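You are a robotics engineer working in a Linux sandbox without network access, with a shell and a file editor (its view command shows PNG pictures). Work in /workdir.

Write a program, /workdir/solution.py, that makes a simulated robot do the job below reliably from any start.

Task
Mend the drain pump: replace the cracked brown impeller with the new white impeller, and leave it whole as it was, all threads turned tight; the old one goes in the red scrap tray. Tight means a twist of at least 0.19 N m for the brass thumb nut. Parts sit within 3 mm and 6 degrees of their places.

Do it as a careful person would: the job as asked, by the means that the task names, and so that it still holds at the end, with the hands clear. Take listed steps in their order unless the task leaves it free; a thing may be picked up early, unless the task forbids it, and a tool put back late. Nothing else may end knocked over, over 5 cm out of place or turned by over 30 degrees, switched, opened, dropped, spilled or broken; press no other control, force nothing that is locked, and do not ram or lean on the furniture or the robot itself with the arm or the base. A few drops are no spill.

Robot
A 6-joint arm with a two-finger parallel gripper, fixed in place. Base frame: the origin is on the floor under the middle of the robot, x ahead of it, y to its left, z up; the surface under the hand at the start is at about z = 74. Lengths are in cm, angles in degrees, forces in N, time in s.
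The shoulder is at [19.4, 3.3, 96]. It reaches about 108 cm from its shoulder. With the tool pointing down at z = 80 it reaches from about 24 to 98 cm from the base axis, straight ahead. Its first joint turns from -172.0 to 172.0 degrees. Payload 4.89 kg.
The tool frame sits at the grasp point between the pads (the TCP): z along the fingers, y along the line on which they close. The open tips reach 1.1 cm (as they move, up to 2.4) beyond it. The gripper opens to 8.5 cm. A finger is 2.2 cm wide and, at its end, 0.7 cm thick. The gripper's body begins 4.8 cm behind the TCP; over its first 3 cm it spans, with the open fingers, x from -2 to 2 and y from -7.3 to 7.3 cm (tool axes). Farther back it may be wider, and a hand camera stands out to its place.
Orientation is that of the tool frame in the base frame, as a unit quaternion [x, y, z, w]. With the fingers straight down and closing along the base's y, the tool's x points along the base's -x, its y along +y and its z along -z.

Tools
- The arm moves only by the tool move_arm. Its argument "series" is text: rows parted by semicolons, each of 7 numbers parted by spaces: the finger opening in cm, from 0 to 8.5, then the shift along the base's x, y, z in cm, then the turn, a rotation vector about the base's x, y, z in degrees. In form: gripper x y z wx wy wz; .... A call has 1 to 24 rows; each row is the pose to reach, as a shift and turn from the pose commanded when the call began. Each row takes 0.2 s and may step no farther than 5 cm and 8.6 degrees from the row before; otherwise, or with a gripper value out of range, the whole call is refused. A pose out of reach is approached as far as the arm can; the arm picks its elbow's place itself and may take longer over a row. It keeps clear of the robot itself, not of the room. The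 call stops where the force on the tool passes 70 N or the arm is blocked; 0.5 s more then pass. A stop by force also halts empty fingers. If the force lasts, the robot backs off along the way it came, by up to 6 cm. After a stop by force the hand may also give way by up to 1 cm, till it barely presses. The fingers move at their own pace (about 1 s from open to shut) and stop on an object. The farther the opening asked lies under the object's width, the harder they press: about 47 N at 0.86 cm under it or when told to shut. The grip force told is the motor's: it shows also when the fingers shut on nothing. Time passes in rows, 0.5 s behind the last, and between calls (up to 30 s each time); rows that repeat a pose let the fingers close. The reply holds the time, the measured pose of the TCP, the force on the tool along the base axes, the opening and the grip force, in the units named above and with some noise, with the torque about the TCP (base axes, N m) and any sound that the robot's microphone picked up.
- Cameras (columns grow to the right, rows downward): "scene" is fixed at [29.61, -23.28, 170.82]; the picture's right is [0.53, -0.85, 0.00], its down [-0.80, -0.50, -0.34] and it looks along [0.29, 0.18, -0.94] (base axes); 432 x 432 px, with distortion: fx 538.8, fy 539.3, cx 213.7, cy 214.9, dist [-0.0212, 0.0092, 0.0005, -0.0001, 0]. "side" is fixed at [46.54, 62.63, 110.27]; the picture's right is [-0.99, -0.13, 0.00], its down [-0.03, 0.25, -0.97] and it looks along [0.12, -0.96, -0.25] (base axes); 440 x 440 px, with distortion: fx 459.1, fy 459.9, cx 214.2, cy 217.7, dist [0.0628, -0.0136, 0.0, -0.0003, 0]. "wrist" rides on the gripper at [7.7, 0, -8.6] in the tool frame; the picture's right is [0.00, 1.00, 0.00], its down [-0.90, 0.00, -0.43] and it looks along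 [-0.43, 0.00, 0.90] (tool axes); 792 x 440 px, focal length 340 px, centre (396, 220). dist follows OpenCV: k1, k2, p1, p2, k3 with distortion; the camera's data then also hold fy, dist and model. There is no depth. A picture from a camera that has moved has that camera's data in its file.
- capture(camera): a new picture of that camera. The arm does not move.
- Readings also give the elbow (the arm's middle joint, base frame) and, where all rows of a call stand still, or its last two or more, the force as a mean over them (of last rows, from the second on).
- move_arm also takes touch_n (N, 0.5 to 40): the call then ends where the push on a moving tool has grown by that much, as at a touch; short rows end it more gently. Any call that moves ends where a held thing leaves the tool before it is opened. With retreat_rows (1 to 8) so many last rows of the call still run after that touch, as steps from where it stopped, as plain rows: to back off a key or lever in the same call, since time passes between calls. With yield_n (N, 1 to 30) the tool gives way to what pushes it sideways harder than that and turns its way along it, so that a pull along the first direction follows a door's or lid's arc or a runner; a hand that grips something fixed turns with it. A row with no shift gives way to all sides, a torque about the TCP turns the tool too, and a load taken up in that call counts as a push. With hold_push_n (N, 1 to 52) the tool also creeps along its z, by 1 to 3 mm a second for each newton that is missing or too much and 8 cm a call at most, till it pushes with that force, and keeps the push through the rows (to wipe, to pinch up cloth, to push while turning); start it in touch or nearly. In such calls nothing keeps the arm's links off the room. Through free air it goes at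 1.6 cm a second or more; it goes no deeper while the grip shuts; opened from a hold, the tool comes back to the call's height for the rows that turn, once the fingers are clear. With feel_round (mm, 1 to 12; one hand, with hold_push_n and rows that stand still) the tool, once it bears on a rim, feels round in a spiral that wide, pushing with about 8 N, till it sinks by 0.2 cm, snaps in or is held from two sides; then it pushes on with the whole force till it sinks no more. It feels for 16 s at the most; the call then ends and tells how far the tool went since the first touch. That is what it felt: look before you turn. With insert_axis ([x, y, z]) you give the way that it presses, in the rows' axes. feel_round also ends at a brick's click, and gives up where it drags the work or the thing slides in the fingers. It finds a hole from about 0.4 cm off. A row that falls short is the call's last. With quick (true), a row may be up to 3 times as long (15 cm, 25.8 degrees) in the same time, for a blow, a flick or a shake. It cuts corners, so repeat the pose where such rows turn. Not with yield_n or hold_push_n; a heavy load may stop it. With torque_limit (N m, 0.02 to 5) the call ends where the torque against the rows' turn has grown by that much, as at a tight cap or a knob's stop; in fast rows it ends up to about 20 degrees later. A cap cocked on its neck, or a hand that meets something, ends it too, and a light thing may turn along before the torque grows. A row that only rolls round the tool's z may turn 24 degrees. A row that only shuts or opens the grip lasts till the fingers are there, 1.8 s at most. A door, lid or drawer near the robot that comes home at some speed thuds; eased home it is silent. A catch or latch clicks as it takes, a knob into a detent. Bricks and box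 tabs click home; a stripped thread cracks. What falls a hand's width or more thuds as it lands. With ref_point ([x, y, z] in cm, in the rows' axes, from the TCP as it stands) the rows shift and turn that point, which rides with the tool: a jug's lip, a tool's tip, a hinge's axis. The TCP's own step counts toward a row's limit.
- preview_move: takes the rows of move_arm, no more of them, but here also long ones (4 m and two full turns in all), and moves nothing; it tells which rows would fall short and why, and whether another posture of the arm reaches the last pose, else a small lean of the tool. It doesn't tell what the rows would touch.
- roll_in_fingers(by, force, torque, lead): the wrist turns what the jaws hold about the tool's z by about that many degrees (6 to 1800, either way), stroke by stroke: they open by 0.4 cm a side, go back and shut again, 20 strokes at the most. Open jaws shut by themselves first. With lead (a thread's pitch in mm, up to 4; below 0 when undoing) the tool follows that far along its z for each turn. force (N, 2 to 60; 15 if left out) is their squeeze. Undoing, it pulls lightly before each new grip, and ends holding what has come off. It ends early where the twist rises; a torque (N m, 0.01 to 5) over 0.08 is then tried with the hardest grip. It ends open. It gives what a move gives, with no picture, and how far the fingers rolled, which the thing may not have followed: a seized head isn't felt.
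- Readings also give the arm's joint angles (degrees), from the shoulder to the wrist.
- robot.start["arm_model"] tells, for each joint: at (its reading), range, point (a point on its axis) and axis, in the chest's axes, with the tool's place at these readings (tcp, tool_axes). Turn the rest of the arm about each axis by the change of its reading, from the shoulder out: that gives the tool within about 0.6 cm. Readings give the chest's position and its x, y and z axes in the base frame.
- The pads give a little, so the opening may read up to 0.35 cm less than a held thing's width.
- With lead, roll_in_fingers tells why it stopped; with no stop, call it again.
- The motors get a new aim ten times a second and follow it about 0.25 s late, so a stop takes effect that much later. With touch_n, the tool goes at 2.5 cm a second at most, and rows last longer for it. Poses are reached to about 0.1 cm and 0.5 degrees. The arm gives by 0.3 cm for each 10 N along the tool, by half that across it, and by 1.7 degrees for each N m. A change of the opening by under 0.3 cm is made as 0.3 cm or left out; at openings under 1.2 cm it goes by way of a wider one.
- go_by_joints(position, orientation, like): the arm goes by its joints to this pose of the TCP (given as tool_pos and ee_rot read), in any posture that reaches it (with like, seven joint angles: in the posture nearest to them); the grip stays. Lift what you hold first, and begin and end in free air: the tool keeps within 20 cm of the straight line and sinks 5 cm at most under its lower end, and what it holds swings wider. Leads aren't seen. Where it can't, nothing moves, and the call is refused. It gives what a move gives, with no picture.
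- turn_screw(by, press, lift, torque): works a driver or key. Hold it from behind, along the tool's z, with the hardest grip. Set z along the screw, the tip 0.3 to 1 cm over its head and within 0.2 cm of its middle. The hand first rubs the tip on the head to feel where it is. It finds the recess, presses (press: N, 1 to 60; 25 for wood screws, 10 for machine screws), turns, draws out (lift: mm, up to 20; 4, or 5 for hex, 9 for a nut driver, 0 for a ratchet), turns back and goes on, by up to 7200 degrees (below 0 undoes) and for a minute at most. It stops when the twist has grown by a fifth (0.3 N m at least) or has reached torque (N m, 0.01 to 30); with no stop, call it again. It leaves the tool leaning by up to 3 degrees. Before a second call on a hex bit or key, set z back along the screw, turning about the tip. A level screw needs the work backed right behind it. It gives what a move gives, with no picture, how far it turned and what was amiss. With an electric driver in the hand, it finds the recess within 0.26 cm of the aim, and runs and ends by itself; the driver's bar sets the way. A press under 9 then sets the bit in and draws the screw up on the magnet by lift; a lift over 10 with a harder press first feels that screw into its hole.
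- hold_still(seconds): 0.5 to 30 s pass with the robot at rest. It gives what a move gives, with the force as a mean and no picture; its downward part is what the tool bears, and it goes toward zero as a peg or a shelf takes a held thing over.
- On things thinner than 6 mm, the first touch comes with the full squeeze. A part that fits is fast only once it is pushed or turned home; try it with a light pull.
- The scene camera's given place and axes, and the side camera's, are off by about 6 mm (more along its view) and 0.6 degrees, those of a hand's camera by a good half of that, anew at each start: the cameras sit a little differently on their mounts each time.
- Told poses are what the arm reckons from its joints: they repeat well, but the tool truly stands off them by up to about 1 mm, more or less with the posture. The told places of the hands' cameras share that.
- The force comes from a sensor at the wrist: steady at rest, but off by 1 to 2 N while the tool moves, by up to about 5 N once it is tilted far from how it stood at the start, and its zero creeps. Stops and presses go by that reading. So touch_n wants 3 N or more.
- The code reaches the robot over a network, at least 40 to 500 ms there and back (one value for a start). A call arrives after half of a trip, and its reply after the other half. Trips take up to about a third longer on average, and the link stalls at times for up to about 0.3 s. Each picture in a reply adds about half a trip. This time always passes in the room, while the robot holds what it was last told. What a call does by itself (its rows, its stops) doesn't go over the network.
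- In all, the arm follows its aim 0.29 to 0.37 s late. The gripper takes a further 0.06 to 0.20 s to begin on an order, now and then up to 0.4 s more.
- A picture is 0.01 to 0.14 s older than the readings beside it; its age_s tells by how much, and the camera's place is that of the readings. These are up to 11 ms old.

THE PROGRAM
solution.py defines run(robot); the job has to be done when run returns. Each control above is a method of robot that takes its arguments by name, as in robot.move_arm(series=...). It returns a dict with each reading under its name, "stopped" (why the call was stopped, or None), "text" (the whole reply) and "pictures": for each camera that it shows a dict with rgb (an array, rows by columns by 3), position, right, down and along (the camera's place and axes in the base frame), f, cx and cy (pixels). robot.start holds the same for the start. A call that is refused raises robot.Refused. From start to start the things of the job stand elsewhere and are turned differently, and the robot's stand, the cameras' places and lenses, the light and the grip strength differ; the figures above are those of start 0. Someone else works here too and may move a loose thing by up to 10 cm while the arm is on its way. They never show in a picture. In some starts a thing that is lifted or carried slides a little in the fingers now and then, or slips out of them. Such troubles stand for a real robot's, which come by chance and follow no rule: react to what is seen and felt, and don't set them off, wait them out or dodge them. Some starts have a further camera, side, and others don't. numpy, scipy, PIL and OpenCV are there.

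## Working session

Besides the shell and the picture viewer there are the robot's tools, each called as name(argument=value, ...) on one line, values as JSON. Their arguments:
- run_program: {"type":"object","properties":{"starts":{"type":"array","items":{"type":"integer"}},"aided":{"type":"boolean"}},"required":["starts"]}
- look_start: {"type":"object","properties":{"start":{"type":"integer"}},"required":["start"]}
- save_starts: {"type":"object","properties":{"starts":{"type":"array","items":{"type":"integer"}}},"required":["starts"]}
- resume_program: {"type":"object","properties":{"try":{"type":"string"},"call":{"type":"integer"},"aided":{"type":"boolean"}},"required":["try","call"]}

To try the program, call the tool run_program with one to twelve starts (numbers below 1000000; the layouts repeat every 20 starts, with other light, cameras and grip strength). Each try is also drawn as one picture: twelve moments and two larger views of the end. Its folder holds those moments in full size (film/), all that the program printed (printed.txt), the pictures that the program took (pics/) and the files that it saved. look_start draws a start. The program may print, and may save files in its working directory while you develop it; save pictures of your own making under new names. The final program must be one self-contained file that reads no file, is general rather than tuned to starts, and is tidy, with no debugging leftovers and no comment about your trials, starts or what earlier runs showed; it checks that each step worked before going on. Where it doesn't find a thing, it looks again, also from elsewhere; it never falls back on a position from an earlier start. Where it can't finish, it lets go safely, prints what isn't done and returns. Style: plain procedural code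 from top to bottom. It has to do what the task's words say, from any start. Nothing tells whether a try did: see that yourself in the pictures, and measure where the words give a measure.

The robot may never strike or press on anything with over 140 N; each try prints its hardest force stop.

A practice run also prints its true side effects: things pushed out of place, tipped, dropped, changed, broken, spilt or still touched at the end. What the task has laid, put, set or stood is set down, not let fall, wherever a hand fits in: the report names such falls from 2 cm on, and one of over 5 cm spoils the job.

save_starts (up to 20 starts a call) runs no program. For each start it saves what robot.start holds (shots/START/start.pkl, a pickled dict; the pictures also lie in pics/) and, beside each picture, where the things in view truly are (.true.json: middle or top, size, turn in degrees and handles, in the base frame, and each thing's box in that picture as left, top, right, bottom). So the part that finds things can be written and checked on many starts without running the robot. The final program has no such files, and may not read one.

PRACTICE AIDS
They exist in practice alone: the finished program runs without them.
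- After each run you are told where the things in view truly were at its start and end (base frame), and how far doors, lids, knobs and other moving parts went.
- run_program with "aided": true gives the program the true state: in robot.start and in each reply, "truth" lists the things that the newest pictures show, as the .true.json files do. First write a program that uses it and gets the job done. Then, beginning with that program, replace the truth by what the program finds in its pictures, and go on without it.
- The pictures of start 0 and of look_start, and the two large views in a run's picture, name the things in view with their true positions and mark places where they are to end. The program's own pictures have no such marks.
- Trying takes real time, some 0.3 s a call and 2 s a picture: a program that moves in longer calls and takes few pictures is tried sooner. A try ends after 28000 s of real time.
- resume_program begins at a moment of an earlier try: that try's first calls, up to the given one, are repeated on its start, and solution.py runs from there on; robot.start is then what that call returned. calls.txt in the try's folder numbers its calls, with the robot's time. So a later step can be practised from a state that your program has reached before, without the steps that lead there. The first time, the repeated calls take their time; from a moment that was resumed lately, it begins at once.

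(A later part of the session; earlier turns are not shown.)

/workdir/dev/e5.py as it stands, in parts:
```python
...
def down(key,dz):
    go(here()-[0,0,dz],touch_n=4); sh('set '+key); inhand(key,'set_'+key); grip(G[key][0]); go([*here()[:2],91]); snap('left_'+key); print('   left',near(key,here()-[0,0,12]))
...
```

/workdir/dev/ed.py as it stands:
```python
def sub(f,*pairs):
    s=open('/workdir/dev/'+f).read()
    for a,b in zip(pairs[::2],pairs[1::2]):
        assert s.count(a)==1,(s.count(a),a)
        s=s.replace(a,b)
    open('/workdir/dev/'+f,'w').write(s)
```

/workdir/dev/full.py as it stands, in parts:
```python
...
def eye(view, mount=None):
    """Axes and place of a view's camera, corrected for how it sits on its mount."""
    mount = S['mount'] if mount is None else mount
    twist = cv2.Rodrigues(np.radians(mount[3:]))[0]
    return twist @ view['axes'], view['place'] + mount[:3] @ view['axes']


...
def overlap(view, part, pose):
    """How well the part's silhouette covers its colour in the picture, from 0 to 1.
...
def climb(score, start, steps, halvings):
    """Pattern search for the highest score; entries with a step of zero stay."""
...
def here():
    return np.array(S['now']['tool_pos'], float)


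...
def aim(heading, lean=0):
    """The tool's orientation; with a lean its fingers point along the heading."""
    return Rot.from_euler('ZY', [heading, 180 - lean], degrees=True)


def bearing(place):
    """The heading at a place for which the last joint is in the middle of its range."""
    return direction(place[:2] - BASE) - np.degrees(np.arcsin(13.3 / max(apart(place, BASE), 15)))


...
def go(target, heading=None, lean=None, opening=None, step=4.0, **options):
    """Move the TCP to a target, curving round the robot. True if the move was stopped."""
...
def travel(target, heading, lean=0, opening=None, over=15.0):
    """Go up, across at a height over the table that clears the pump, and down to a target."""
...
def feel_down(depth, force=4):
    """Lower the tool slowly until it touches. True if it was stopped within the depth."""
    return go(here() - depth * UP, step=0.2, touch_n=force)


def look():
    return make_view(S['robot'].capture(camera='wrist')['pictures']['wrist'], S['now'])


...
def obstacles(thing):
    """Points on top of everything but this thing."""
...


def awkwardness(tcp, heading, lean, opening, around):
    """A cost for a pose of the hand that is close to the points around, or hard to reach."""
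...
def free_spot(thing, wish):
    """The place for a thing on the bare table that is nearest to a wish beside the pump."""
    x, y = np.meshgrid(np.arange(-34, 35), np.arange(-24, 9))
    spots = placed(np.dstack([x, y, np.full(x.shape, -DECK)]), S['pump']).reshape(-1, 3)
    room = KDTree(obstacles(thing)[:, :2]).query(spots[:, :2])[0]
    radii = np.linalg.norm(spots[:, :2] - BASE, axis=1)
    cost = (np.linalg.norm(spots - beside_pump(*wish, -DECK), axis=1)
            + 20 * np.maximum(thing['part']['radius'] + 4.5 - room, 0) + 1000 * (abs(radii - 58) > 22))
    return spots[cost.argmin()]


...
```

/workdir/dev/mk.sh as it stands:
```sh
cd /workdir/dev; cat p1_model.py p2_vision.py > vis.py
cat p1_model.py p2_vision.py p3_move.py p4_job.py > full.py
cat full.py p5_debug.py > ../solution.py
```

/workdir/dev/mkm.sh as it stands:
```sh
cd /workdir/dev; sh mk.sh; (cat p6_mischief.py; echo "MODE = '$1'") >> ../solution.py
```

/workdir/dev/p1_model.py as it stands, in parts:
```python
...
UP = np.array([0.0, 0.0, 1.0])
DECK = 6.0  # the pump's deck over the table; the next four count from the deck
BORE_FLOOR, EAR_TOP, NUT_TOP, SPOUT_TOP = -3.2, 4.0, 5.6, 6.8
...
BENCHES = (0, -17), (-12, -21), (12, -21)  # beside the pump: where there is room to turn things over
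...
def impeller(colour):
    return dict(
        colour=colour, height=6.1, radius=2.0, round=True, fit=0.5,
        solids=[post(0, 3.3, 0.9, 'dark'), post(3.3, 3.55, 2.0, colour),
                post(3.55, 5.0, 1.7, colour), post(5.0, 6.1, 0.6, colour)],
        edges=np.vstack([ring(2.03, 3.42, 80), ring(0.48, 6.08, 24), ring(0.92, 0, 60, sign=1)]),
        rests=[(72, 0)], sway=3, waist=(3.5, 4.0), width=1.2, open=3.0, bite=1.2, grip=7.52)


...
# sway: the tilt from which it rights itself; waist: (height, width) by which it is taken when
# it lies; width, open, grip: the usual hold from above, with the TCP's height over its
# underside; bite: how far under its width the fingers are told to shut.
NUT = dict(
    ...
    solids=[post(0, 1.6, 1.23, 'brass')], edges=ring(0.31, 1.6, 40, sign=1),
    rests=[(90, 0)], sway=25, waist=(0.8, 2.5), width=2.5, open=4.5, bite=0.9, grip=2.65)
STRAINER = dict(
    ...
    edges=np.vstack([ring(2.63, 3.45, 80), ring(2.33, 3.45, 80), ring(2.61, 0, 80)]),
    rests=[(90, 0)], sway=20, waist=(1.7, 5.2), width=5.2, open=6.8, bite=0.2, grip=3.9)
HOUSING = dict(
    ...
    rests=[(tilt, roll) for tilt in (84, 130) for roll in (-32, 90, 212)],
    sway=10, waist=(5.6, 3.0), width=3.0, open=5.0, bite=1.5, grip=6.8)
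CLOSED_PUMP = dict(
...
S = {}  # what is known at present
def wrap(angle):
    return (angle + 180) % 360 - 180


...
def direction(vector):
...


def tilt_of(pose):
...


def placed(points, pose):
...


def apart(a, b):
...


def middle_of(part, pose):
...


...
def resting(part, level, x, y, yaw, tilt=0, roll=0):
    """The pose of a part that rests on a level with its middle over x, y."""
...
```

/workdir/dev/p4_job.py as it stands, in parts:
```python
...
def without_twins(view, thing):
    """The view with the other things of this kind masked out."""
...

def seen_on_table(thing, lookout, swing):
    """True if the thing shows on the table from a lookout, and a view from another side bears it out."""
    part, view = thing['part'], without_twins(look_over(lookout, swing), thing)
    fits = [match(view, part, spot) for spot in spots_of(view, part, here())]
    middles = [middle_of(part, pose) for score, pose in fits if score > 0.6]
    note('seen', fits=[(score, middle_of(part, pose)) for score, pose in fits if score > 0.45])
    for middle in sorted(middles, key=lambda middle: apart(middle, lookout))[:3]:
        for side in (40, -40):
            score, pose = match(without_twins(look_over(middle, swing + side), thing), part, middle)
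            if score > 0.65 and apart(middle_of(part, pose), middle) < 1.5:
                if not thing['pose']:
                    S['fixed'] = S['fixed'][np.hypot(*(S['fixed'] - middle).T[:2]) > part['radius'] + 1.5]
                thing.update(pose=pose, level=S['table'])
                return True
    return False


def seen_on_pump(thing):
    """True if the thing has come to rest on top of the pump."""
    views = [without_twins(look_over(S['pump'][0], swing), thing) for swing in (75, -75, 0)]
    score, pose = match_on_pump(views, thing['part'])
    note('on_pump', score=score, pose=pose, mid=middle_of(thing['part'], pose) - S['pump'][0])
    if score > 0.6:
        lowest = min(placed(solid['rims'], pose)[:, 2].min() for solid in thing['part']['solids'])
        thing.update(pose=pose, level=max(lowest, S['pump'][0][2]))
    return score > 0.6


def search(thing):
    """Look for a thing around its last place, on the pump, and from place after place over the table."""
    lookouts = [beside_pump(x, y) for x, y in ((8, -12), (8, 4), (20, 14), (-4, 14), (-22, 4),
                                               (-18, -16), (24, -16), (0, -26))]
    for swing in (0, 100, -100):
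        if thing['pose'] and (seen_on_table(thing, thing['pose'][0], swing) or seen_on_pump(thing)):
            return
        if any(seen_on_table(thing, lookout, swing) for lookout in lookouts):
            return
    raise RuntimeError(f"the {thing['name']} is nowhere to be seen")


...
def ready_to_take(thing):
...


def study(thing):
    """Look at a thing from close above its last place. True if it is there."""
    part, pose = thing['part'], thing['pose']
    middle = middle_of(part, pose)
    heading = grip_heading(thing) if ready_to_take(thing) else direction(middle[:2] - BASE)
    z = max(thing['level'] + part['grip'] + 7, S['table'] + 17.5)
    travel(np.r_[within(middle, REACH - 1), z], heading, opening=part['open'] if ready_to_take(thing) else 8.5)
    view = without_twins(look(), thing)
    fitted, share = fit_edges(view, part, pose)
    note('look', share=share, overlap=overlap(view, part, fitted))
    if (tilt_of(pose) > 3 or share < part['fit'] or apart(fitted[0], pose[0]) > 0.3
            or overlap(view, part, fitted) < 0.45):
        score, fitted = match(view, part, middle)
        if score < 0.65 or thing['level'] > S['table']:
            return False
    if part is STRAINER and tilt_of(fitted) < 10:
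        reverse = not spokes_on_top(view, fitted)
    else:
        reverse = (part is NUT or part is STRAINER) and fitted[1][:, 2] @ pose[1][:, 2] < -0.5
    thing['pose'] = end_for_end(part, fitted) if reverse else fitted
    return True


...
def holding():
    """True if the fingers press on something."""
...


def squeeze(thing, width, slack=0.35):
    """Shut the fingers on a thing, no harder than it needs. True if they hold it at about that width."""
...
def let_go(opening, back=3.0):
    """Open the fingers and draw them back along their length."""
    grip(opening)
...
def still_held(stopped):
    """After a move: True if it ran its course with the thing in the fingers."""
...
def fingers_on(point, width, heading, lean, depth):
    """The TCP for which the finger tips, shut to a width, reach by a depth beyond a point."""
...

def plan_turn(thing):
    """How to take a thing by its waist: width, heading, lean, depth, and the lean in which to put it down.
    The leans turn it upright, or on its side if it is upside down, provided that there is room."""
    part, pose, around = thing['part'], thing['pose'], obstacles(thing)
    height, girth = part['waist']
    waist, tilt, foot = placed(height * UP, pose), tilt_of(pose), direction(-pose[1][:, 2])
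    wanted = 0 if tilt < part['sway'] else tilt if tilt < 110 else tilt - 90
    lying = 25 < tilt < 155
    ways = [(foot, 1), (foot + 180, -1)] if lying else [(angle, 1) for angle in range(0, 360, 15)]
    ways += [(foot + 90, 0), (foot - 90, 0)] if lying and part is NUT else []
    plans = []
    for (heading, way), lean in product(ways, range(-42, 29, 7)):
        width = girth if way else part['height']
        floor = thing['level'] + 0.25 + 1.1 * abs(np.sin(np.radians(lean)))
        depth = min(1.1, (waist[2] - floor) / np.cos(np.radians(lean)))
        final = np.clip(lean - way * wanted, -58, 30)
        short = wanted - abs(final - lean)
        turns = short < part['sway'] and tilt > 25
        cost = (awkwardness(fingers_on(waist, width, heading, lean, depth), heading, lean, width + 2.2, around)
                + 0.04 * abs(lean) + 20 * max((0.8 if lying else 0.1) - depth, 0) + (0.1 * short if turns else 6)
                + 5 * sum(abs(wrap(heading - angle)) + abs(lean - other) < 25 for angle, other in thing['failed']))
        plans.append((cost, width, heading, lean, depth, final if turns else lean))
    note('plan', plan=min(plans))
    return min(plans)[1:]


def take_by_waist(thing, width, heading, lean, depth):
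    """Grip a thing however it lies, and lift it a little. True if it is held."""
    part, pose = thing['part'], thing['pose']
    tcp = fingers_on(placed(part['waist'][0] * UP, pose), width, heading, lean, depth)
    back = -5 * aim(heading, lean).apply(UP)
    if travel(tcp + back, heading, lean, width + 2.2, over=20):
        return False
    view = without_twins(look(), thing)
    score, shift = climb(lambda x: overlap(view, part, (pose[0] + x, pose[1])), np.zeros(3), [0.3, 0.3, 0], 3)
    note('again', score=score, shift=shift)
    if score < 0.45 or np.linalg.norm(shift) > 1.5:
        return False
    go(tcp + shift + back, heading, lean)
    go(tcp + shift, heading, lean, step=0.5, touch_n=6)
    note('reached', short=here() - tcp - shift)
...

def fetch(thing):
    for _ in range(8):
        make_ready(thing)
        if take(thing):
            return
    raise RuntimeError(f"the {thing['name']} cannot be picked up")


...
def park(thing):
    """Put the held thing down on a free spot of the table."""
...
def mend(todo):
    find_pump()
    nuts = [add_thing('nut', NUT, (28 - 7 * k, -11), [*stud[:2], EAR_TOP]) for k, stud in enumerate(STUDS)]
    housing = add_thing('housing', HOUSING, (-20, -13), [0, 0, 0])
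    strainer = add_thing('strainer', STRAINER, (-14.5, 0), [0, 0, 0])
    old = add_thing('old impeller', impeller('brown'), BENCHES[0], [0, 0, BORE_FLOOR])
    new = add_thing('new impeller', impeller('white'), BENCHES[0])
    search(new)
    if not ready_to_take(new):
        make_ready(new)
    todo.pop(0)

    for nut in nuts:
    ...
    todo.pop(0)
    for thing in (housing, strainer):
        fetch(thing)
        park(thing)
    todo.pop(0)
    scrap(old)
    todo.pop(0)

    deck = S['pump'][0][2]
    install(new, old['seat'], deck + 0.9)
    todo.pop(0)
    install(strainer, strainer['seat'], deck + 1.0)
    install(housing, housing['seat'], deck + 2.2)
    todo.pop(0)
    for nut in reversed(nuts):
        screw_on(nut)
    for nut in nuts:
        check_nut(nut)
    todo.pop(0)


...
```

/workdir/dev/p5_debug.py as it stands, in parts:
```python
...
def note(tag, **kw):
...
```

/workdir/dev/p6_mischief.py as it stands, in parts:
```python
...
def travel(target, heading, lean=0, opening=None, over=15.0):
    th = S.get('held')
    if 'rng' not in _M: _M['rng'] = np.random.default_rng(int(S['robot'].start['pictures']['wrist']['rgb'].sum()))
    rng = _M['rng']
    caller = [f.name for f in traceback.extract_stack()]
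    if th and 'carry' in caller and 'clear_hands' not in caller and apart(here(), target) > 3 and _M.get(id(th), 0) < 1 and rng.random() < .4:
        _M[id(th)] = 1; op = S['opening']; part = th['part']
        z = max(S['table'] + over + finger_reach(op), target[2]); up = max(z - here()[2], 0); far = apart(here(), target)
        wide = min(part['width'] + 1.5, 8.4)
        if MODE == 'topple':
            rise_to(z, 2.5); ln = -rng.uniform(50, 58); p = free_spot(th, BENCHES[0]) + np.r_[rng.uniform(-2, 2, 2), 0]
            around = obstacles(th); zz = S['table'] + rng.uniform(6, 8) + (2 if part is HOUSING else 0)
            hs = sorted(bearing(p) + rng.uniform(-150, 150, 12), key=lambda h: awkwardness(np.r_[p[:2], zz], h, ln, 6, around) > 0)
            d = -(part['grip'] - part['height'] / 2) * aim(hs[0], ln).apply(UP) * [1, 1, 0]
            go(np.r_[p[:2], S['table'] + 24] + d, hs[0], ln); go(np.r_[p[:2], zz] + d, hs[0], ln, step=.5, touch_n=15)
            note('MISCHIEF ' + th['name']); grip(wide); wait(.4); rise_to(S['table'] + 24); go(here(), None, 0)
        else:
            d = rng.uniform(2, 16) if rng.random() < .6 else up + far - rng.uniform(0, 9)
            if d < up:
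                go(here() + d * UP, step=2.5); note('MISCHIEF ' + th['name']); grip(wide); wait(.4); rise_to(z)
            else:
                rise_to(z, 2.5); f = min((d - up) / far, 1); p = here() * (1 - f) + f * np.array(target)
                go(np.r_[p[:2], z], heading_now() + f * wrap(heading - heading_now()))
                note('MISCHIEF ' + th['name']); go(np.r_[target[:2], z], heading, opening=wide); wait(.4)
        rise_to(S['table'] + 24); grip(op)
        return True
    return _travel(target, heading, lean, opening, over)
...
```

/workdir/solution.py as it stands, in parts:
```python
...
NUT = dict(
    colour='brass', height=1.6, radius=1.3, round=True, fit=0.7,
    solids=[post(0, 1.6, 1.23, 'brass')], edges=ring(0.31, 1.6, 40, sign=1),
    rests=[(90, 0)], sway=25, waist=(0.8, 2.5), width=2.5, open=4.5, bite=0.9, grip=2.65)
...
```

View /tmp/a.png

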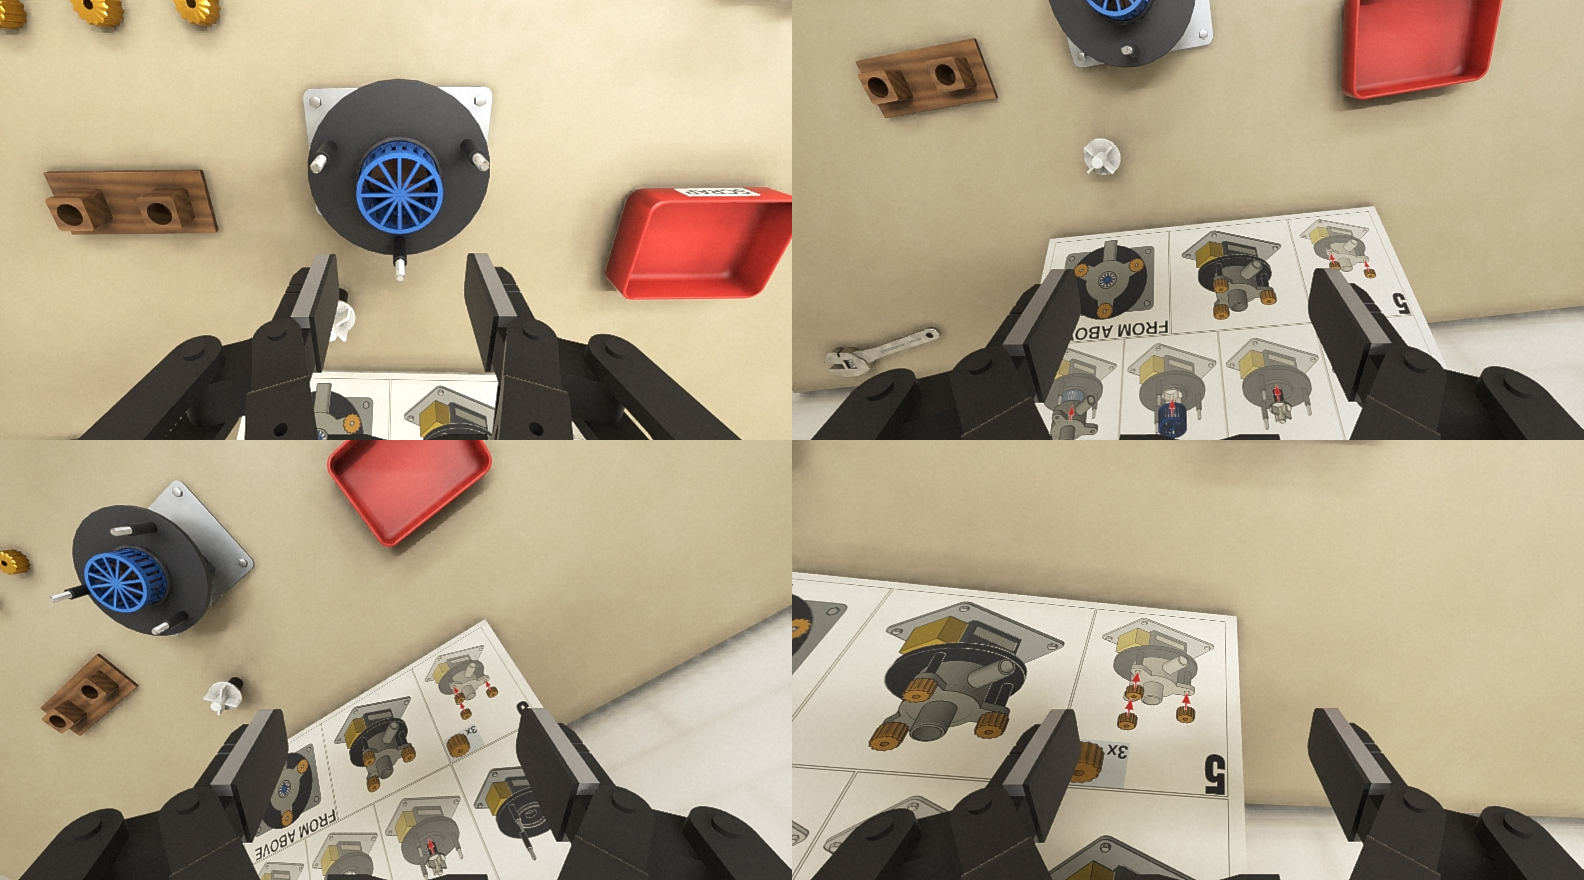

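```bash
cd /workdir/dev && cp full.py full_016.py && cat > e2.py <<'EOF'
from ed import sub
sub('p1_model.py',
'''        rests=[(72, 0)], sway=3, waist=(3.5, 4.0), width=1.2, open=3.0, bite=1.2, grip=7.52)''',
'''        rests=[(72, 0)], sway=3, waist=(3.5, 4.0), spare=[(0.9, 1.8, 0)],
        width=1.2, open=3.0, bite=1.2, grip=7.52)''',
'''# it lies; width, open, grip: the usual hold from above, with the TCP's height over its
# underside; bite: how far under its width the fingers are told to shut.''',
'''# it lies; spare: other such holds, with the heading from its axis; width, open, grip: the usual
# hold from above, with the TCP's height over its underside; bite: how far under its width the
# fingers are told to shut.''',
'''    rests=[(90, 0)], sway=25, waist=(0.8, 2.5), width=2.5, open=4.5, bite=0.9, grip=2.65)''',
'''    rests=[(90, 0)], sway=25, waist=(0.8, 2.5), spare=[(0.8, 1.6, 90)],
    width=2.5, open=4.5, bite=0.9, grip=2.65)''',
'''    rests=[(90, 0)], sway=20, waist=(1.7, 5.2), width=5.2, open=6.8, bite=0.2, grip=3.9)''',
'''    rests=[(90, 0)], sway=20, waist=(1.7, 5.2), spare=[],
    width=5.2, open=6.8, bite=0.2, grip=3.9)''',
'''    sway=10, waist=(5.6, 3.0), width=3.0, open=5.0, bite=1.5, grip=6.8)''',
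'''    sway=10, waist=(5.6, 3.0), spare=[],
    width=3.0, open=5.0, bite=1.5, grip=6.8)''')
sub('p3_move.py','''    return spots[cost.argmin()]''','''    return np.r_[spots[cost.argmin(), :2], S['table']]''')
s=open('p4_job.py').read()
a=s.index('def plan_turn(thing):'); b=s.index('def fetch(thing):')
s=s[:a]+'''def plan_turn(thing):
    """How to take a thing that lies: the hold (height, width, heading, lean, depth), and the lean in
    which to put it down. That turns it upright, or on its side if it is upside down, if there is room."""
    part, pose, around = thing['part'], thing['pose'], obstacles(thing)
    tilt, foot = tilt_of(pose), direction(-pose[1][:, 2])
    wanted = 0 if tilt < part['sway'] else tilt if tilt < 110 else tilt - 90
    lying = 25 < tilt < 155
    ways = [(*part['waist'], heading, 1) for heading in range(0, 360, 15)]
    if lying:
        ways = [(*part['waist'], foot, 1), (*part['waist'], foot + 180, -1)]
        ways += [(height, width, foot + swing + side, 0) for height, width, swing in part['spare'] for side in (0, 180)]
    plans = []
    for height, width, heading, way in ways:
        point = placed(height * UP, pose)
        for lean in range(-42, 29, 7) if way else (-7, 0, 7):
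            floor = thing['level'] + 0.25 + 1.1 * abs(np.sin(np.radians(lean)))
            depth = min(1.1, (point[2] - floor) / np.cos(np.radians(lean)))
            final = np.clip(lean - way * wanted, -58, 30)
            short = wanted - abs(final - lean)
            turns = short < part['sway'] and tilt > 25
            cost = (awkwardness(fingers_on(point, width, heading, lean, depth), heading, lean, width + 2.2, around)
                    + 0.04 * abs(lean) + 20 * max((0.8 if lying else 0.1) - depth, 0) + (0.1 * short if turns else 6))
            for hold in thing['failed']:
                cost += 6 * (width == hold[1]) * (1 + (abs(wrap(heading - hold[2])) + abs(lean - hold[3]) < 25))
            plans.append((cost, (height, width, heading, lean, depth), final if turns else lean))
    note('plan', plan=min(plans))
    return min(plans)[1:]


def take_lying(thing, height, width, heading, lean, depth):
    """Grip a thing however it lies, and lift it a little. True if it is held."""
    part, pose = thing['part'], thing['pose']
    tcp = fingers_on(placed(height * UP, pose), width, heading, lean, depth)
    back = -5 * aim(heading, lean).apply(UP)
    if travel(tcp + back, heading, lean, width + 2.2, over=20):
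        return False
    view = without_twins(look(), thing)
    score, shift = climb(lambda x: overlap(view, part, (pose[0] + x, pose[1])), np.zeros(3), [0.3, 0.3, 0], 3)
    note('again', score=score, shift=shift)
    if score < 0.45 or np.linalg.norm(shift) > 1.5:
        return False
    go(tcp + shift + back, heading, lean)
    go(tcp + shift, heading, lean, step=0.5, touch_n=6)
    note('reached', short=here() - tcp - shift)
    if np.linalg.norm(here() - tcp - shift) < depth + 0.5 and squeeze(thing, width, 1.5):
        if not go(here() + 1.5 * UP, step=0.5, touch_n=15) and holding():
            return True
    let_go(width + 2.2, 5)
    return False


def make_room(thing):
    """Move away what stands on the table right next to a thing."""
    for other in S['things']:
        if other is not thing and other['level'] == S['table'] and ready_to_take(other):
            gap = apart(other['pose'][0], middle_of(thing['part'], thing['pose']))
            if gap < other['part']['radius'] + thing['part']['radius'] + 3:
                note('MAKE ROOM', other=other)
                fetch(other)
                park(other)


def stand_up(thing):
    """Take a thing that lies, or is out of place or reach, and put it down turned where there is room."""
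    part, pose, around = thing['part'], thing['pose'], obstacles(thing)
    hold, final = plan_turn(thing)
    if not take_lying(thing, *hold):
        thing['failed'].append(hold)
        return make_room(thing)
    thing['failed'].clear()
    height, width, heading, lean, depth = hold
    axis = (aim(heading, lean).inv()).apply(pose[1][:, 2])
    sites = [(spot, bearing(spot) + swing, DECK + SPOUT_TOP + 1)
             for spot in [free_spot(thing, wish) for wish in BENCHES] for swing in (90, -90, 70, -70, 110, -110)]
    if final != lean and thing['level'] == S['table']:
        sites.insert(0, (np.r_[placed(height * UP, pose)[:2], S['table']], heading, 2))
    options = []
    for spot, heading, over in sites:
        up = aim(heading, final).apply(axis)
        left = resting(part, S['table'], *spot[:2], direction(up), np.degrees(np.arccos(np.clip(up[2], -1, 1))))
        tcp = fingers_on(np.r_[spot[:2], placed(height * UP, left)[2]], width, heading, final, depth)
        cost = awkwardness(tcp, heading, final, width + 2.2, around) + 0.02 * len(options)
        cost += awkwardness(tcp, direction(-up), 21, width + 2.2, around) if tilt_of(left) > 30 else 0
        options.append((cost, spot, heading, over, tcp, left))
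    cost, spot, heading, over, tcp, left = min(options, key=lambda option: option[0])
    note('site', cost=cost, spot=spot, over=over)
    stopped = travel(tcp + 3 * UP, heading, final, over=over + part['height'])
    if not still_held(False):
        return
    if stopped and apart(here(), tcp) > 1:
        raise RuntimeError(f"the way with the {thing['name']} is blocked")
    feel_down(6, 5)
    note('release', off=here() - tcp)
    let_go(width + 2.2, 5)
    thing.update(pose=left if tilt_of(left) > 30 else (spot, np.eye(3)), level=S['table'])


def make_ready(thing):
    """See to it that a thing stands upright and in reach, wherever it is and however it lies."""
    for _ in range(12):
        if not study(thing):
            search(thing)
            if thing['level'] > S['table']:
                stand_up(thing)
        elif ready_to_take(thing):
            return
        else:
            stand_up(thing)
    raise RuntimeError(f"the {thing['name']} cannot be stood up")


'''+s[b:]
open('p4_job.py','w').write(s)
sub('p4_job.py',
'''def seen_on_table(thing, lookout, swing):
    """True if the thing shows on the table from a lookout, and a view from another side bears it out."""''',
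'''def seen_on_table(thing, lookout, swing, least):
    """True if the thing shows on the table from a lookout, and from another side with at least that overlap."""''',
'''            if score > 0.65 and apart(middle_of(part, pose), middle) < 1.5:''',
'''            note('confirm', score=score, off=apart(middle_of(part, pose), middle))
            if score > least and apart(middle_of(part, pose), middle) < 1.5:''',
'''    if score > 0.6:
        lowest = min(placed(solid['rims'], pose)[:, 2].min() for solid in thing['part']['solids'])
        thing.update(pose=pose, level=max(lowest, S['pump'][0][2]))
    return score > 0.6
''',
'''    deck = S['pump'][0][2]
    if score < 0.6 or middle_of(thing['part'], pose)[2] < deck - 1:
        return False
    lowest = min(placed(solid['rims'], pose)[:, 2].min() for solid in thing['part']['solids'])
    thing.update(pose=pose, level=max(lowest, deck))
    return True
''',
'''    for swing in (0, 100, -100):
        if thing['pose'] and (seen_on_table(thing, thing['pose'][0], swing) or seen_on_pump(thing)):
            return
        if any(seen_on_table(thing, lookout, swing) for lookout in lookouts):
''',
'''    for swing, least in ((0, 0.77), (100, 0.7), (-100, 0.65)):
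        if thing['pose'] and (seen_on_table(thing, thing['pose'][0], swing, least) or seen_on_pump(thing)):
            return
        if any(seen_on_table(thing, lookout, swing, least) for lookout in lookouts):
''',
'''    if (tilt_of(pose) > 3 or share < part['fit'] or apart(fitted[0], pose[0]) > 0.3
            or overlap(view, part, fitted) < 0.45):
''',
'''    if (tilt_of(pose) > 3 or share < part['fit'] or apart(fitted[0], pose[0]) > 0.3
            or overlap(view, part, fitted) < (0.45 if part['round'] else 0.78)):
''',
'''HOUSING, (-20, -13)''','''HOUSING, (-25, -13)''',
'''STRAINER, (-14.5, 0)''','''STRAINER, (-14, -5)''')
EOF
python e2.py && sh mk.sh && cd ../runs && grep -h -A1 -E "look share" 01[56]*/log.txt | grep -B1 "study r=True" | grep "look share" | grep -E "g(4\.9|5\.0)" | awk '{print $4}' | sort | uniq -c; grep -h -A2 "look share" 015_start21/log.txt | grep -E "g(4\.9|5\.0)" | head
```

```text
      1 overlap=0.15
      1 overlap=0.21
      1 overlap=0.73
      2 overlap=0.85
      3 overlap=0.86
      7 overlap=0.87
     14 overlap=0.88
 566.4  look share=0.64 overlap=0.88 | [63.92, 21.65, 93.75] F[0.5, 0.3, 0.4] g5.05/0.0 j-37
 566.4 <study r=True pose=P([63.95 21.61 80.01] t0 y-44.9) | [63.92, 21.65, 93.75] F[0.5, 0.3, 0.4] g5.05/0.0 j-37
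 879.8   look share=0.89 overlap=0.87 | [40.59, 26.48, 91.58] F[0.5, -0.1, 0.2] g4.96/0.1 j-26
 879.8  <study r=True pose=P([40.59 26.6  74.01] t0 y-45.4) | [40.59, 26.48, 91.58] F[0.5, -0.1, 0.2] g4.96/0.1 j-26
```

```bash
cd /workdir/dev && python - <<'EOF'
from ed import sub
sub('p6_mischief.py',"_M.get(id(th), 0) < 1 and rng.random() < .4:\n        _M[id(th)] = 1;",
"_M.get(id(th), 0) < 2 and rng.random() < (.15 if th['part'] is NUT else .55):\n        _M[id(th)] = _M.get(id(th), 0) + 1;")
EOF
cat >> p6_mischief.py <<'EOF'
def screw_on(nut):
    raise RuntimeError('PRACTICE ends before the nuts')
EOF
sh mkm.sh drop; python -c "import ast;ast.parse(open('/workdir/solution.py').read())"
cat > ep.sh <<'EOF'
#!/bin/sh
# ep.sh run [n] : recovery episodes
grep -E "MISCHIEF|STOPPED|FLIPPED|MAKE ROOM|<study r=True.* t(1[0-9]|[2-9][0-9]|1[0-9][0-9]) |plan|on_pump|<search|release|reached|again|site|<offer r=False|<take r=False|start_thread r=False" /workdir/runs/$1/log.txt | sed 's/  */ /g; s/|.*g\([0-9.]*\/\)/g\1/; s/\[ /[/g' | cut -c1-120 | tail -n ${2:-24}
EOF
chmod +x ep.sh
```

```text
(no output)
```

run_program(starts=[20,21,23,24,25,27,29,30,31,33,34,35])

```text
start 20: the program ran to its end; ended at 857 s after 489 calls; force stops 0; side effects: dp cracked was dropped, not set down; picture: runs/017_start20/film.png
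truly, at the start (base frame, cm): new white impeller middle [65.9, -23.8, 77.0], turned -25.0 degrees; blue lint strainer middle [55.5, -25.0, 81.7], turned -90.0 degrees; grey pump housing middle [54.9, -25.0, 83.4], turned -90.0 degrees; brass thumb nut middle [60.6, -25.0, 84.8], turned -90.0 degrees; brass thumb nut middle [53.4, -20.4, 84.8], turned -90.0 degrees; brass thumb nut middle [53.4, -29.6, 84.8], turned -90.0 degrees; scrap top [63.5, 2.0, 74.4], turned -90.0 degrees
truly, at the end (base frame, cm): new white impeller middle [65.9, -23.8, 77.0], turned -25.0 degrees; blue lint strainer middle [50.5, -10.1, 75.7], turned -90.0 degrees; grey pump housing middle [41.9, -0.1, 77.4], turned -89.0 degrees; brass thumb nut middle [44.6, -53.0, 74.8], turned -67.0 degrees; brass thumb nut middle [44.6, -45.9, 74.8], turned -67.0 degrees; brass thumb nut middle [44.5, -39.0, 74.8], turned -33.0 degrees; cracked brown impeller middle [64.2, -2.5, 76.2], turned -67.0 degrees; scrap top [63.0, 2.0, 74.4], turned -93.0 degrees
The nut has slipped out of the fingers.
The old impeller has slipped out of the fingers.
The old impeller has slipped out of the fingers.
Stopped, as the old impeller is nowhere to be seen. Not done: put the old impeller in the scrap tray; put the new impeller in; put the strainer and the housing back; screw the nuts on tight.
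t 857.0

start 21: the program ran to its end; ended at 675 s after 333 calls; force stops 0; side effects: dp cracked was dropped, not set down; picture: runs/017_start21/film.png
truly, at the start (base frame, cm): new white impeller middle [78.7, 23.7, 77.0], turned -81.0 degrees; blue lint strainer middle [64.0, 21.6, 81.7], turned -45.0 degrees; grey pump housing middle [63.6, 21.1, 83.4], turned -45.0 degrees; brass thumb nut middle [67.6, 25.2, 84.8], turned -45.0 degrees; brass thumb nut middle [59.2, 23.3, 84.8], turned -45.0 degrees; brass thumb nut middle [65.7, 16.8, 84.8], turned -45.0 degrees; scrap top [50.6, 46.3, 74.4], turned -45.0 degrees; red scrap tray middle [50.6, 46.3, 75.7], turned -45.0 degrees
truly, at the end (base frame, cm): new white impeller middle [78.7, 23.7, 77.0], turned -81.0 degrees; blue lint strainer middle [49.8, 28.7, 75.7], turned -45.0 degrees; grey pump housing middle [36.7, 29.6, 77.4], turned -45.0 degrees; brass thumb nut middle [76.0, -6.1, 74.8], turned -23.0 degrees; brass thumb nut middle [71.1, -1.0, 74.8], turned -22.0 degrees; brass thumb nut middle [66.1, 3.8, 74.8], turned -22.0 degrees; cracked brown impeller middle [53.8, 45.5, 76.2], turned -174.0 degrees; scrap top [50.6, 46.3, 74.4], turned -45.0 degrees
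The old impeller has slipped out of the fingers.
Stopped, as the old impeller is nowhere to be seen. Not done: put the old impeller in the scrap tray; put the new impeller in; put the strainer and the housing back; screw the nuts on tight.
t 674.9

start 23: the program ran to its end; ended at 1502 s after 843 calls; force stops 0; side effects: none; picture: runs/017_start23/film.png
truly, at the start (base frame, cm): new white impeller middle [34.3, 39.0, 77.0], turned -68.0 degrees; grey pump housing middle [30.0, 54.9, 83.4], turned 0.0 degrees; brass thumb nut middle [30.0, 60.6, 84.8], turned 0.0 degrees; brass thumb nut middle [25.4, 53.3, 84.8], turned 0.0 degrees; brass thumb nut middle [34.6, 53.3, 84.8], turned 0.0 degrees; scrap top [3.0, 63.5, 74.4], turned 0.0 degrees
truly, at the end (base frame, cm): new white impeller middle [30.1, 55.5, 79.8], turned -73.0 degrees; blue lint strainer middle [30.0, 55.5, 81.7], turned 98.0 degrees; grey pump housing middle [30.0, 54.9, 83.4], turned 0.0 degrees; brass thumb nut middle [58.1, 44.5, 74.8], turned 22.0 degrees; brass thumb nut middle [51.0, 44.6, 74.8], turned 22.0 degrees; brass thumb nut middle [44.0, 44.5, 74.8], turned 46.0 degrees; cracked brown impeller middle [-0.4, 63.8, 77.4], turned 168.0 degrees; scrap top [-0.2, 63.6, 74.4], turned -10.0 degrees; wooden impeller stand middle [53.8, 59.5, 75.4], turned 0.0 degrees; leaflet middle [20.5, 86.8, 87.3], turned 5.0 degrees; red scrap tray middle [-0.2, 63.6, 75.7], turned -10.0 degrees
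The nut has slipped out of the fingers.
The housing has slipped out of the fingers.
The housing has slipped out of the fingers.
The strainer has slipped out of the fingers.
The strainer has slipped out of the fingers.
The old impeller has slipped out of the fingers.
The old impeller has slipped out of the fingers.
Stopped, as PRACTICE ends before the nuts. Not done: screw the nuts on tight.
t 1502.2

start 24: the program ran to its end; ended at 755 s after 379 calls; force stops 0; side effects: dp strainer on the floor; picture: runs/017_start24/film.png
truly, at the start (base frame, cm): new white impeller middle [97.6, 24.7, 77.0], turned -169.0 degrees; blue lint strainer middle [74.6, 25.1, 81.7], turned -45.0 degrees; grey pump housing middle [74.2, 24.7, 83.4], turned -45.0 degrees; brass thumb nut middle [78.2, 28.7, 84.8], turned -45.0 degrees; brass thumb nut middle [69.8, 26.8, 84.8], turned -45.0 degrees; brass thumb nut middle [76.3, 20.3, 84.8], turned -45.0 degrees; scrap top [61.2, 49.9, 74.4], turned -45.0 degrees
truly, at the end (base frame, cm): new white impeller middle [62.7, 13.2, 77.0], turned -80.0 degrees; grey pump housing middle [47.3, 33.2, 77.4], turned -45.0 degrees; brass thumb nut middle [85.9, -3.2, 74.8], turned -22.0 degrees; brass thumb nut middle [81.7, 2.5, 74.8], turned -23.0 degrees; brass thumb nut middle [76.7, 7.4, 74.8], turned -22.0 degrees; cracked brown impeller middle [74.6, 25.1, 79.8], turned -45.0 degrees; scrap top [61.2, 49.9, 74.4], turned -45.0 degrees
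The housing has slipped out of the fingers.
The housing has slipped out of the fingers.
The strainer has slipped out of the fingers.
The strainer has slipped out of the fingers.
Stopped, as the strainer is nowhere to be seen. Not done: take the housing and the strainer off; put the old impeller in the scrap tray; put the new impeller in; put the strainer and the housing back; screw the nuts on tight.
t 754.4

start 25: the program ran to its end; ended at 1077 s after 709 calls; force stops 0; side effects: none; picture: runs/017_start25/film.png
truly, at the start (base frame, cm): new white impeller middle [66.9, -29.3, 77.0], turned 148.0 degrees; blue lint strainer middle [55.5, -20.0, 81.7], turned -90.0 degrees; grey pump housing middle [54.9, -20.0, 83.4], turned -90.0 degrees; brass thumb nut middle [60.6, -20.0, 84.8], turned -90.0 degrees; brass thumb nut middle [53.4, -15.4, 84.8], turned -90.0 degrees; brass thumb nut middle [53.4, -24.6, 84.8], turned -90.0 degrees; cracked brown impeller middle [55.5, -20.0, 79.8], turned -90.0 degrees; scrap top [63.5, 7.0, 74.4], turned -90.0 degrees; red scrap tray middle [63.5, 7.0, 75.7], turned -90.0 degrees
truly, at the end (base frame, cm): new white impeller middle [55.4, -19.9, 79.8], turned 178.0 degrees; blue lint strainer middle [55.5, -20.0, 81.7], turned 90.0 degrees; grey pump housing middle [55.0, -20.0, 83.4], turned -90.0 degrees; brass thumb nut middle [44.6, -48.1, 74.8], turned -67.0 degrees; brass thumb nut middle [44.6, -41.0, 74.8], turned -67.0 degrees; brass thumb nut middle [44.7, -34.0, 74.8], turned -68.0 degrees; cracked brown impeller middle [63.7, 7.1, 77.4], turned -88.0 degrees; scrap top [63.6, 7.2, 74.4], turned -90.0 degrees; wooden impeller stand middle [59.5, -43.7, 75.4], turned -90.0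 degrees; red scrap tray middle [63.6, 7.2, 75.7], turned -90.0 degrees; leaflet middle [91.3, -17.5, 87.3], turned -88.0 degrees
The housing has slipped out of the fingers.
The housing has slipped out of the fingers.
The strainer has slipped out of the fingers.
The strainer has slipped out of the fingers.
The strainer has slipped out of the fingers.
The strainer has slipped out of the fingers.
The old impeller has slipped out of the fingers.
Stopped, as PRACTICE ends before the nuts. Not done: screw the nuts on tight.
t 1076.8

start 27: the program ran to its end; ended at 883 s after 524 calls; force stops 0; side effects: none; picture: runs/017_start27/film.png
truly, at the start (base frame, cm): new white impeller middle [75.2, 38.1, 77.0], turned -99.0 degrees; blue lint strainer middle [60.5, 32.2, 81.7], turned -45.0 degrees; grey pump housing middle [60.1, 31.8, 83.4], turned -45.0 degrees; brass thumb nut middle [64.1, 35.8, 84.8], turned -45.0 degrees; brass thumb nut middle [55.7, 33.9, 84.8], turned -45.0 degrees; brass thumb nut middle [62.2, 27.4, 84.8], turned -45.0 degrees; cracked brown impeller middle [60.5, 32.2, 79.8], turned -45.0 degrees; scrap top [47.0, 56.9, 74.4], turned -45.0 degrees; red scrap tray middle [47.0, 56.9, 75.7], turned -45.0 degrees
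truly, at the end (base frame, cm): new white impeller middle [60.5, 32.2, 79.8], turned -84.0 degrees; blue lint strainer middle [46.7, 22.6, 75.7], turned 84.0 degrees; grey pump housing middle [33.3, 40.3, 77.4], turned -45.0 degrees; brass thumb nut middle [72.5, 4.6, 74.8], turned -35.0 degrees; brass thumb nut middle [67.6, 9.5, 74.8], turned -38.0 degrees; brass thumb nut middle [62.6, 14.6, 74.8], turned -38.0 degrees; cracked brown impeller middle [47.0, 57.0, 77.4], turned -45.0 degrees; scrap top [47.0, 56.9, 74.4], turned -45.0 degrees; wooden impeller stand middle [80.1, 18.2, 75.4], turned -45.0 degrees
The nut has slipped out of the fingers.
The housing has slipped out of the fingers.
The strainer has slipped out of the fingers.
The strainer has slipped out of the fingers.
Stopped, as the way with the strainer is blocked. Not done: put the strainer and the housing back; screw the nuts on tight.
t 882.8

start 29: the program ran to its end; ended at 805 s after 398 calls; force stops 0; side effects: dp cracked was dropped, not set down; picture: runs/017_start29/film.png
truly, at the start (base frame, cm): new white impeller middle [65.8, 3.5, 77.0], turned -28.0 degrees; blue lint strainer middle [67.5, 18.0, 81.7], turned -45.0 degrees; grey pump housing middle [67.1, 17.6, 83.4], turned -45.0 degrees; brass thumb nut middle [71.1, 21.6, 84.8], turned -45.0 degrees; brass thumb nut middle [62.7, 19.8, 84.8], turned -45.0 degrees; brass thumb nut middle [69.3, 13.2, 84.8], turned -45.0 degrees; cracked brown impeller middle [67.5, 18.0, 79.8], turned -45.0 degrees; scrap top [54.1, 42.8, 74.4], turned -45.0 degrees; red scrap tray middle [54.1, 42.8, 75.7], turned -45.0 degrees
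truly, at the end (base frame, cm): new white impeller middle [65.8, 3.5, 77.0], turned -28.0 degrees; blue lint strainer middle [53.3, 25.1, 75.7], turned -45.0 degrees; grey pump housing middle [40.2, 26.0, 77.4], turned -45.0 degrees; brass thumb nut middle [79.6, -9.6, 74.8], turned 96.0 degrees; brass thumb nut middle [74.6, -4.6, 74.8], turned -52.0 degrees; brass thumb nut middle [73.9, 3.3, 74.8], turned -22.0 degrees; cracked brown impeller middle [57.3, 38.7, 77.4], turned -46.0 degrees; scrap top [54.1, 42.8, 74.4], turned -45.0 degrees
The nut has slipped out of the fingers.
The old impeller has slipped out of the fingers.
Stopped, as the old impeller is nowhere to be seen. Not done: put the old impeller in the scrap tray; put the new impeller in; put the strainer and the housing back; screw the nuts on tight.
t 804.4

start 30: the program ran to its end; ended at 923 s after 519 calls; force stops 0; side effects: dp cracked was dropped, not set down; picture: runs/017_start30/film.png
truly, at the start (base frame, cm): new white impeller middle [88.8, 28.9, 77.0], turned 73.0 degrees; blue lint strainer middle [60.5, 32.2, 81.7], turned -45.0 degrees; grey pump housing middle [60.1, 31.8, 83.4], turned -45.0 degrees; brass thumb nut middle [64.1, 35.8, 84.8], turned -45.0 degrees; brass thumb nut middle [55.7, 33.9, 84.8], turned -45.0 degrees; brass thumb nut middle [62.2, 27.4, 84.8], turned -45.0 degrees; scrap top [47.0, 56.9, 74.4], turned -45.0 degrees; red scrap tray middle [47.0, 56.9, 75.7], turned -45.0 degrees
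truly, at the end (base frame, cm): new white impeller middle [88.8, 28.9, 77.0], turned 73.0 degrees; blue lint strainer middle [47.0, 38.5, 75.7], turned 158.0 degrees; grey pump housing middle [33.2, 40.3, 77.4], turned -45.0 degrees; brass thumb nut middle [72.5, 4.5, 74.8], turned -177.0 degrees; brass thumb nut middle [67.5, 9.6, 74.8], turned -34.0 degrees; brass thumb nut middle [62.5, 14.5, 74.8], turned -23.0 degrees; cracked brown impeller middle [46.7, 53.7, 76.2], turned 43.0 degrees; scrap top [46.7, 57.6, 74.4], turned -44.0 degrees
The nut has slipped out of the fingers.
The strainer has slipped out of the fingers.
The strainer has slipped out of the fingers.
The old impeller has slipped out of the fingers.
Stopped, as the old impeller is nowhere to be seen. Not done: put the old impeller in the scrap tray; put the new impeller in; put the strainer and the housing back; screw the nuts on tight.
t 923.0

start 31: the program ran to its end; ended at 1023 s after 503 calls; force stops 0; side effects: none; picture: runs/017_start31/film.png
truly, at the start (base frame, cm): new white impeller middle [85.3, 30.7, 77.0], turned -88.0 degrees; blue lint strainer middle [67.5, 32.2, 81.7], turned -45.0 degrees; grey pump housing middle [67.1, 31.8, 83.4], turned -45.0 degrees; brass thumb nut middle [71.1, 35.8, 84.8], turned -45.0 degrees; brass thumb nut middle [62.7, 33.9, 84.8], turned -45.0 degrees; brass thumb nut middle [69.3, 27.4, 84.8], turned -45.0 degrees; scrap top [54.1, 56.9, 74.4], turned -45.0 degrees
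truly, at the end (base frame, cm): new white impeller middle [85.6, 36.3, 75.8], turned 74.0 degrees; blue lint strainer middle [53.5, 39.3, 75.7], turned -45.0 degrees; grey pump housing middle [40.2, 40.2, 77.4], turned -50.0 degrees; brass thumb nut middle [79.5, 4.5, 74.8], turned -23.0 degrees; brass thumb nut middle [74.7, 9.7, 74.8], turned -53.0 degrees; brass thumb nut middle [69.8, 14.6, 74.8], turned -23.0 degrees; cracked brown impeller middle [54.2, 57.1, 77.4], turned -4.0 degrees; scrap top [53.9, 57.1, 74.4], turned -46.0 degrees
The nut has slipped out of the fingers.
The old impeller has slipped out of the fingers.
The old impeller has slipped out of the fingers.
The new impeller has slipped out of the fingers.
Stopped, as the new impeller is nowhere to be seen. Not done: put the new impeller in; put the strainer and the housing back; screw the nuts on tight.
t 1023.0

start 33: the program ran to its end; ended at 382 s after 220 calls; force stops 0; side effects: none; picture: runs/017_start33/film.png
truly, at the start (base frame, cm): new white impeller middle [70.2, 7.2, 77.0], turned -4.0 degrees; blue lint strainer middle [74.6, 25.1, 81.7], turned -45.0 degrees; grey pump housing middle [74.2, 24.7, 83.4], turned -45.0 degrees; brass thumb nut middle [78.2, 28.7, 84.8], turned -45.0 degrees; brass thumb nut middle [69.8, 26.8, 84.8], turned -45.0 degrees; brass thumb nut middle [76.3, 20.3, 84.8], turned -45.0 degrees; cracked brown impeller middle [74.6, 25.1, 79.8], turned -45.0 degrees; scrap top [61.2, 49.9, 74.4], turned -45.0 degrees
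truly, at the end (base frame, cm): new white impeller middle [70.2, 7.2, 77.0], turned -4.0 degrees; blue lint strainer middle [74.6, 25.1, 81.7], turned -45.0 degrees; grey pump housing middle [74.2, 24.7, 83.4], turned -45.0 degrees; brass thumb nut middle [85.9, -1.9, 74.8], turned -23.0 degrees; brass thumb nut middle [76.2, 13.8, 74.8], turned 38.0 degrees; brass thumb nut middle [76.3, 20.3, 84.8], turned -42.0 degrees; cracked brown impeller middle [74.6, 25.1, 79.8], turned -45.0 degrees; scrap top [61.2, 49.9, 74.4], turned -45.0 degrees; wooden impeller stand middle [94.2, 11.1, 75.4], turned -45.0 degrees
The nut has slipped out of the fingers.
Stopped, as the nut cannot be picked up. Not done: take the nuts off; take the housing and the strainer off; put the old impeller in the scrap tray; put the new impeller in; put the strainer and the housing back; screw the nuts on tight.
t 381.6

start 34: the program ran to its end; ended at 870 s after 421 calls; force stops 0; side effects: dp cracked was dropped, not set down; picture: runs/017_start34/film.png
truly, at the start (base frame, cm): new white impeller middle [75.9, -1.5, 77.0], turned -19.0 degrees; blue lint strainer middle [71.1, 14.5, 81.7], turned -45.0 degrees; grey pump housing middle [70.7, 14.1, 83.4], turned -45.0 degrees; brass thumb nut middle [74.7, 18.1, 84.8], turned -45.0 degrees; brass thumb nut middle [66.3, 16.2, 84.8], turned -45.0 degrees; brass thumb nut middle [72.8, 9.7, 84.8], turned -45.0 degrees; scrap top [57.6, 39.2, 74.4], turned -45.0 degrees; red scrap tray middle [57.6, 39.2, 75.7], turned -45.0 degrees
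truly, at the end (base frame, cm): new white impeller middle [75.9, -1.5, 77.0], turned -19.0 degrees; blue lint strainer middle [56.9, 21.6, 75.7], turned -45.0 degrees; grey pump housing middle [43.8, 22.6, 77.4], turned -45.0 degrees; brass thumb nut middle [83.1, -13.0, 74.8], turned -22.0 degrees; brass thumb nut middle [76.7, -9.5, 74.8], turned -22.0 degrees; brass thumb nut middle [68.2, -3.8, 74.8], turned -37.0 degrees; cracked brown impeller middle [58.6, 48.0, 75.8], turned -136.0 degrees; scrap top [57.5, 39.3, 74.4], turned -45.0 degrees
The housing has slipped out of the fingers.
The housing has slipped out of the fingers.
The old impeller has slipped out of the fingers.
Stopped, as the old impeller is nowhere to be seen. Not done: put the old impeller in the scrap tray; put the new impeller in; put the strainer and the housing back; screw the nuts on tight.
t 869.8

start 35: the program ran to its end; ended at 1443 s after 943 calls; force stops 0; side effects: none; picture: runs/017_start35/film.png
truly, at the start (base frame, cm): new white impeller middle [41.6, 40.6, 77.0], turned -137.0 degrees; blue lint strainer middle [35.0, 55.5, 81.7], turned 0.0 degrees; grey pump housing middle [35.0, 54.9, 83.4], turned 0.0 degrees; brass thumb nut middle [35.0, 60.6, 84.8], turned 0.0 degrees; brass thumb nut middle [30.4, 53.3, 84.8], turned 0.0 degrees; brass thumb nut middle [39.6, 53.3, 84.8], turned 0.0 degrees; scrap top [8.0, 63.5, 74.4], turned 0.0 degrees; wooden impeller stand middle [58.8, 59.5, 75.4], turned 0.0 degrees
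truly, at the end (base frame, cm): new white impeller middle [35.0, 55.5, 79.8], turned -149.0 degrees; blue lint strainer middle [35.0, 55.4, 81.7], turned 165.0 degrees; grey pump housing middle [35.0, 54.8, 83.4], turned 0.0 degrees; brass thumb nut middle [63.0, 44.5, 74.8], turned 22.0 degrees; brass thumb nut middle [56.1, 44.4, 74.8], turned 22.0 degrees; brass thumb nut middle [49.0, 44.4, 74.8], turned 48.0 degrees; cracked brown impeller middle [7.9, 63.6, 77.4], turned 0.0 degrees; scrap top [8.0, 63.5, 74.4], turned 0.0 degrees; leaflet middle [42.2, 83.3, 87.3], turned -8.0 degrees; wooden impeller stand middle [58.8, 59.5, 75.4], turned 0.0 degrees; red scrap tray middle [8.0, 63.5, 75.7], turned 0.0 degrees
The nut has slipped out of the fingers.
The housing has slipped out of the fingers.
The housing has slipped out of the fingers.
The housing has slipped out of the fingers.
The strainer has slipped out of the fingers.
The new impeller has slipped out of the fingers.
The new impeller has slipped out of the fingers.
The strainer has slipped out of the fingers.
Stopped, as PRACTICE ends before the nuts. Not done: screw the nuts on tight.
t 1442.8
```

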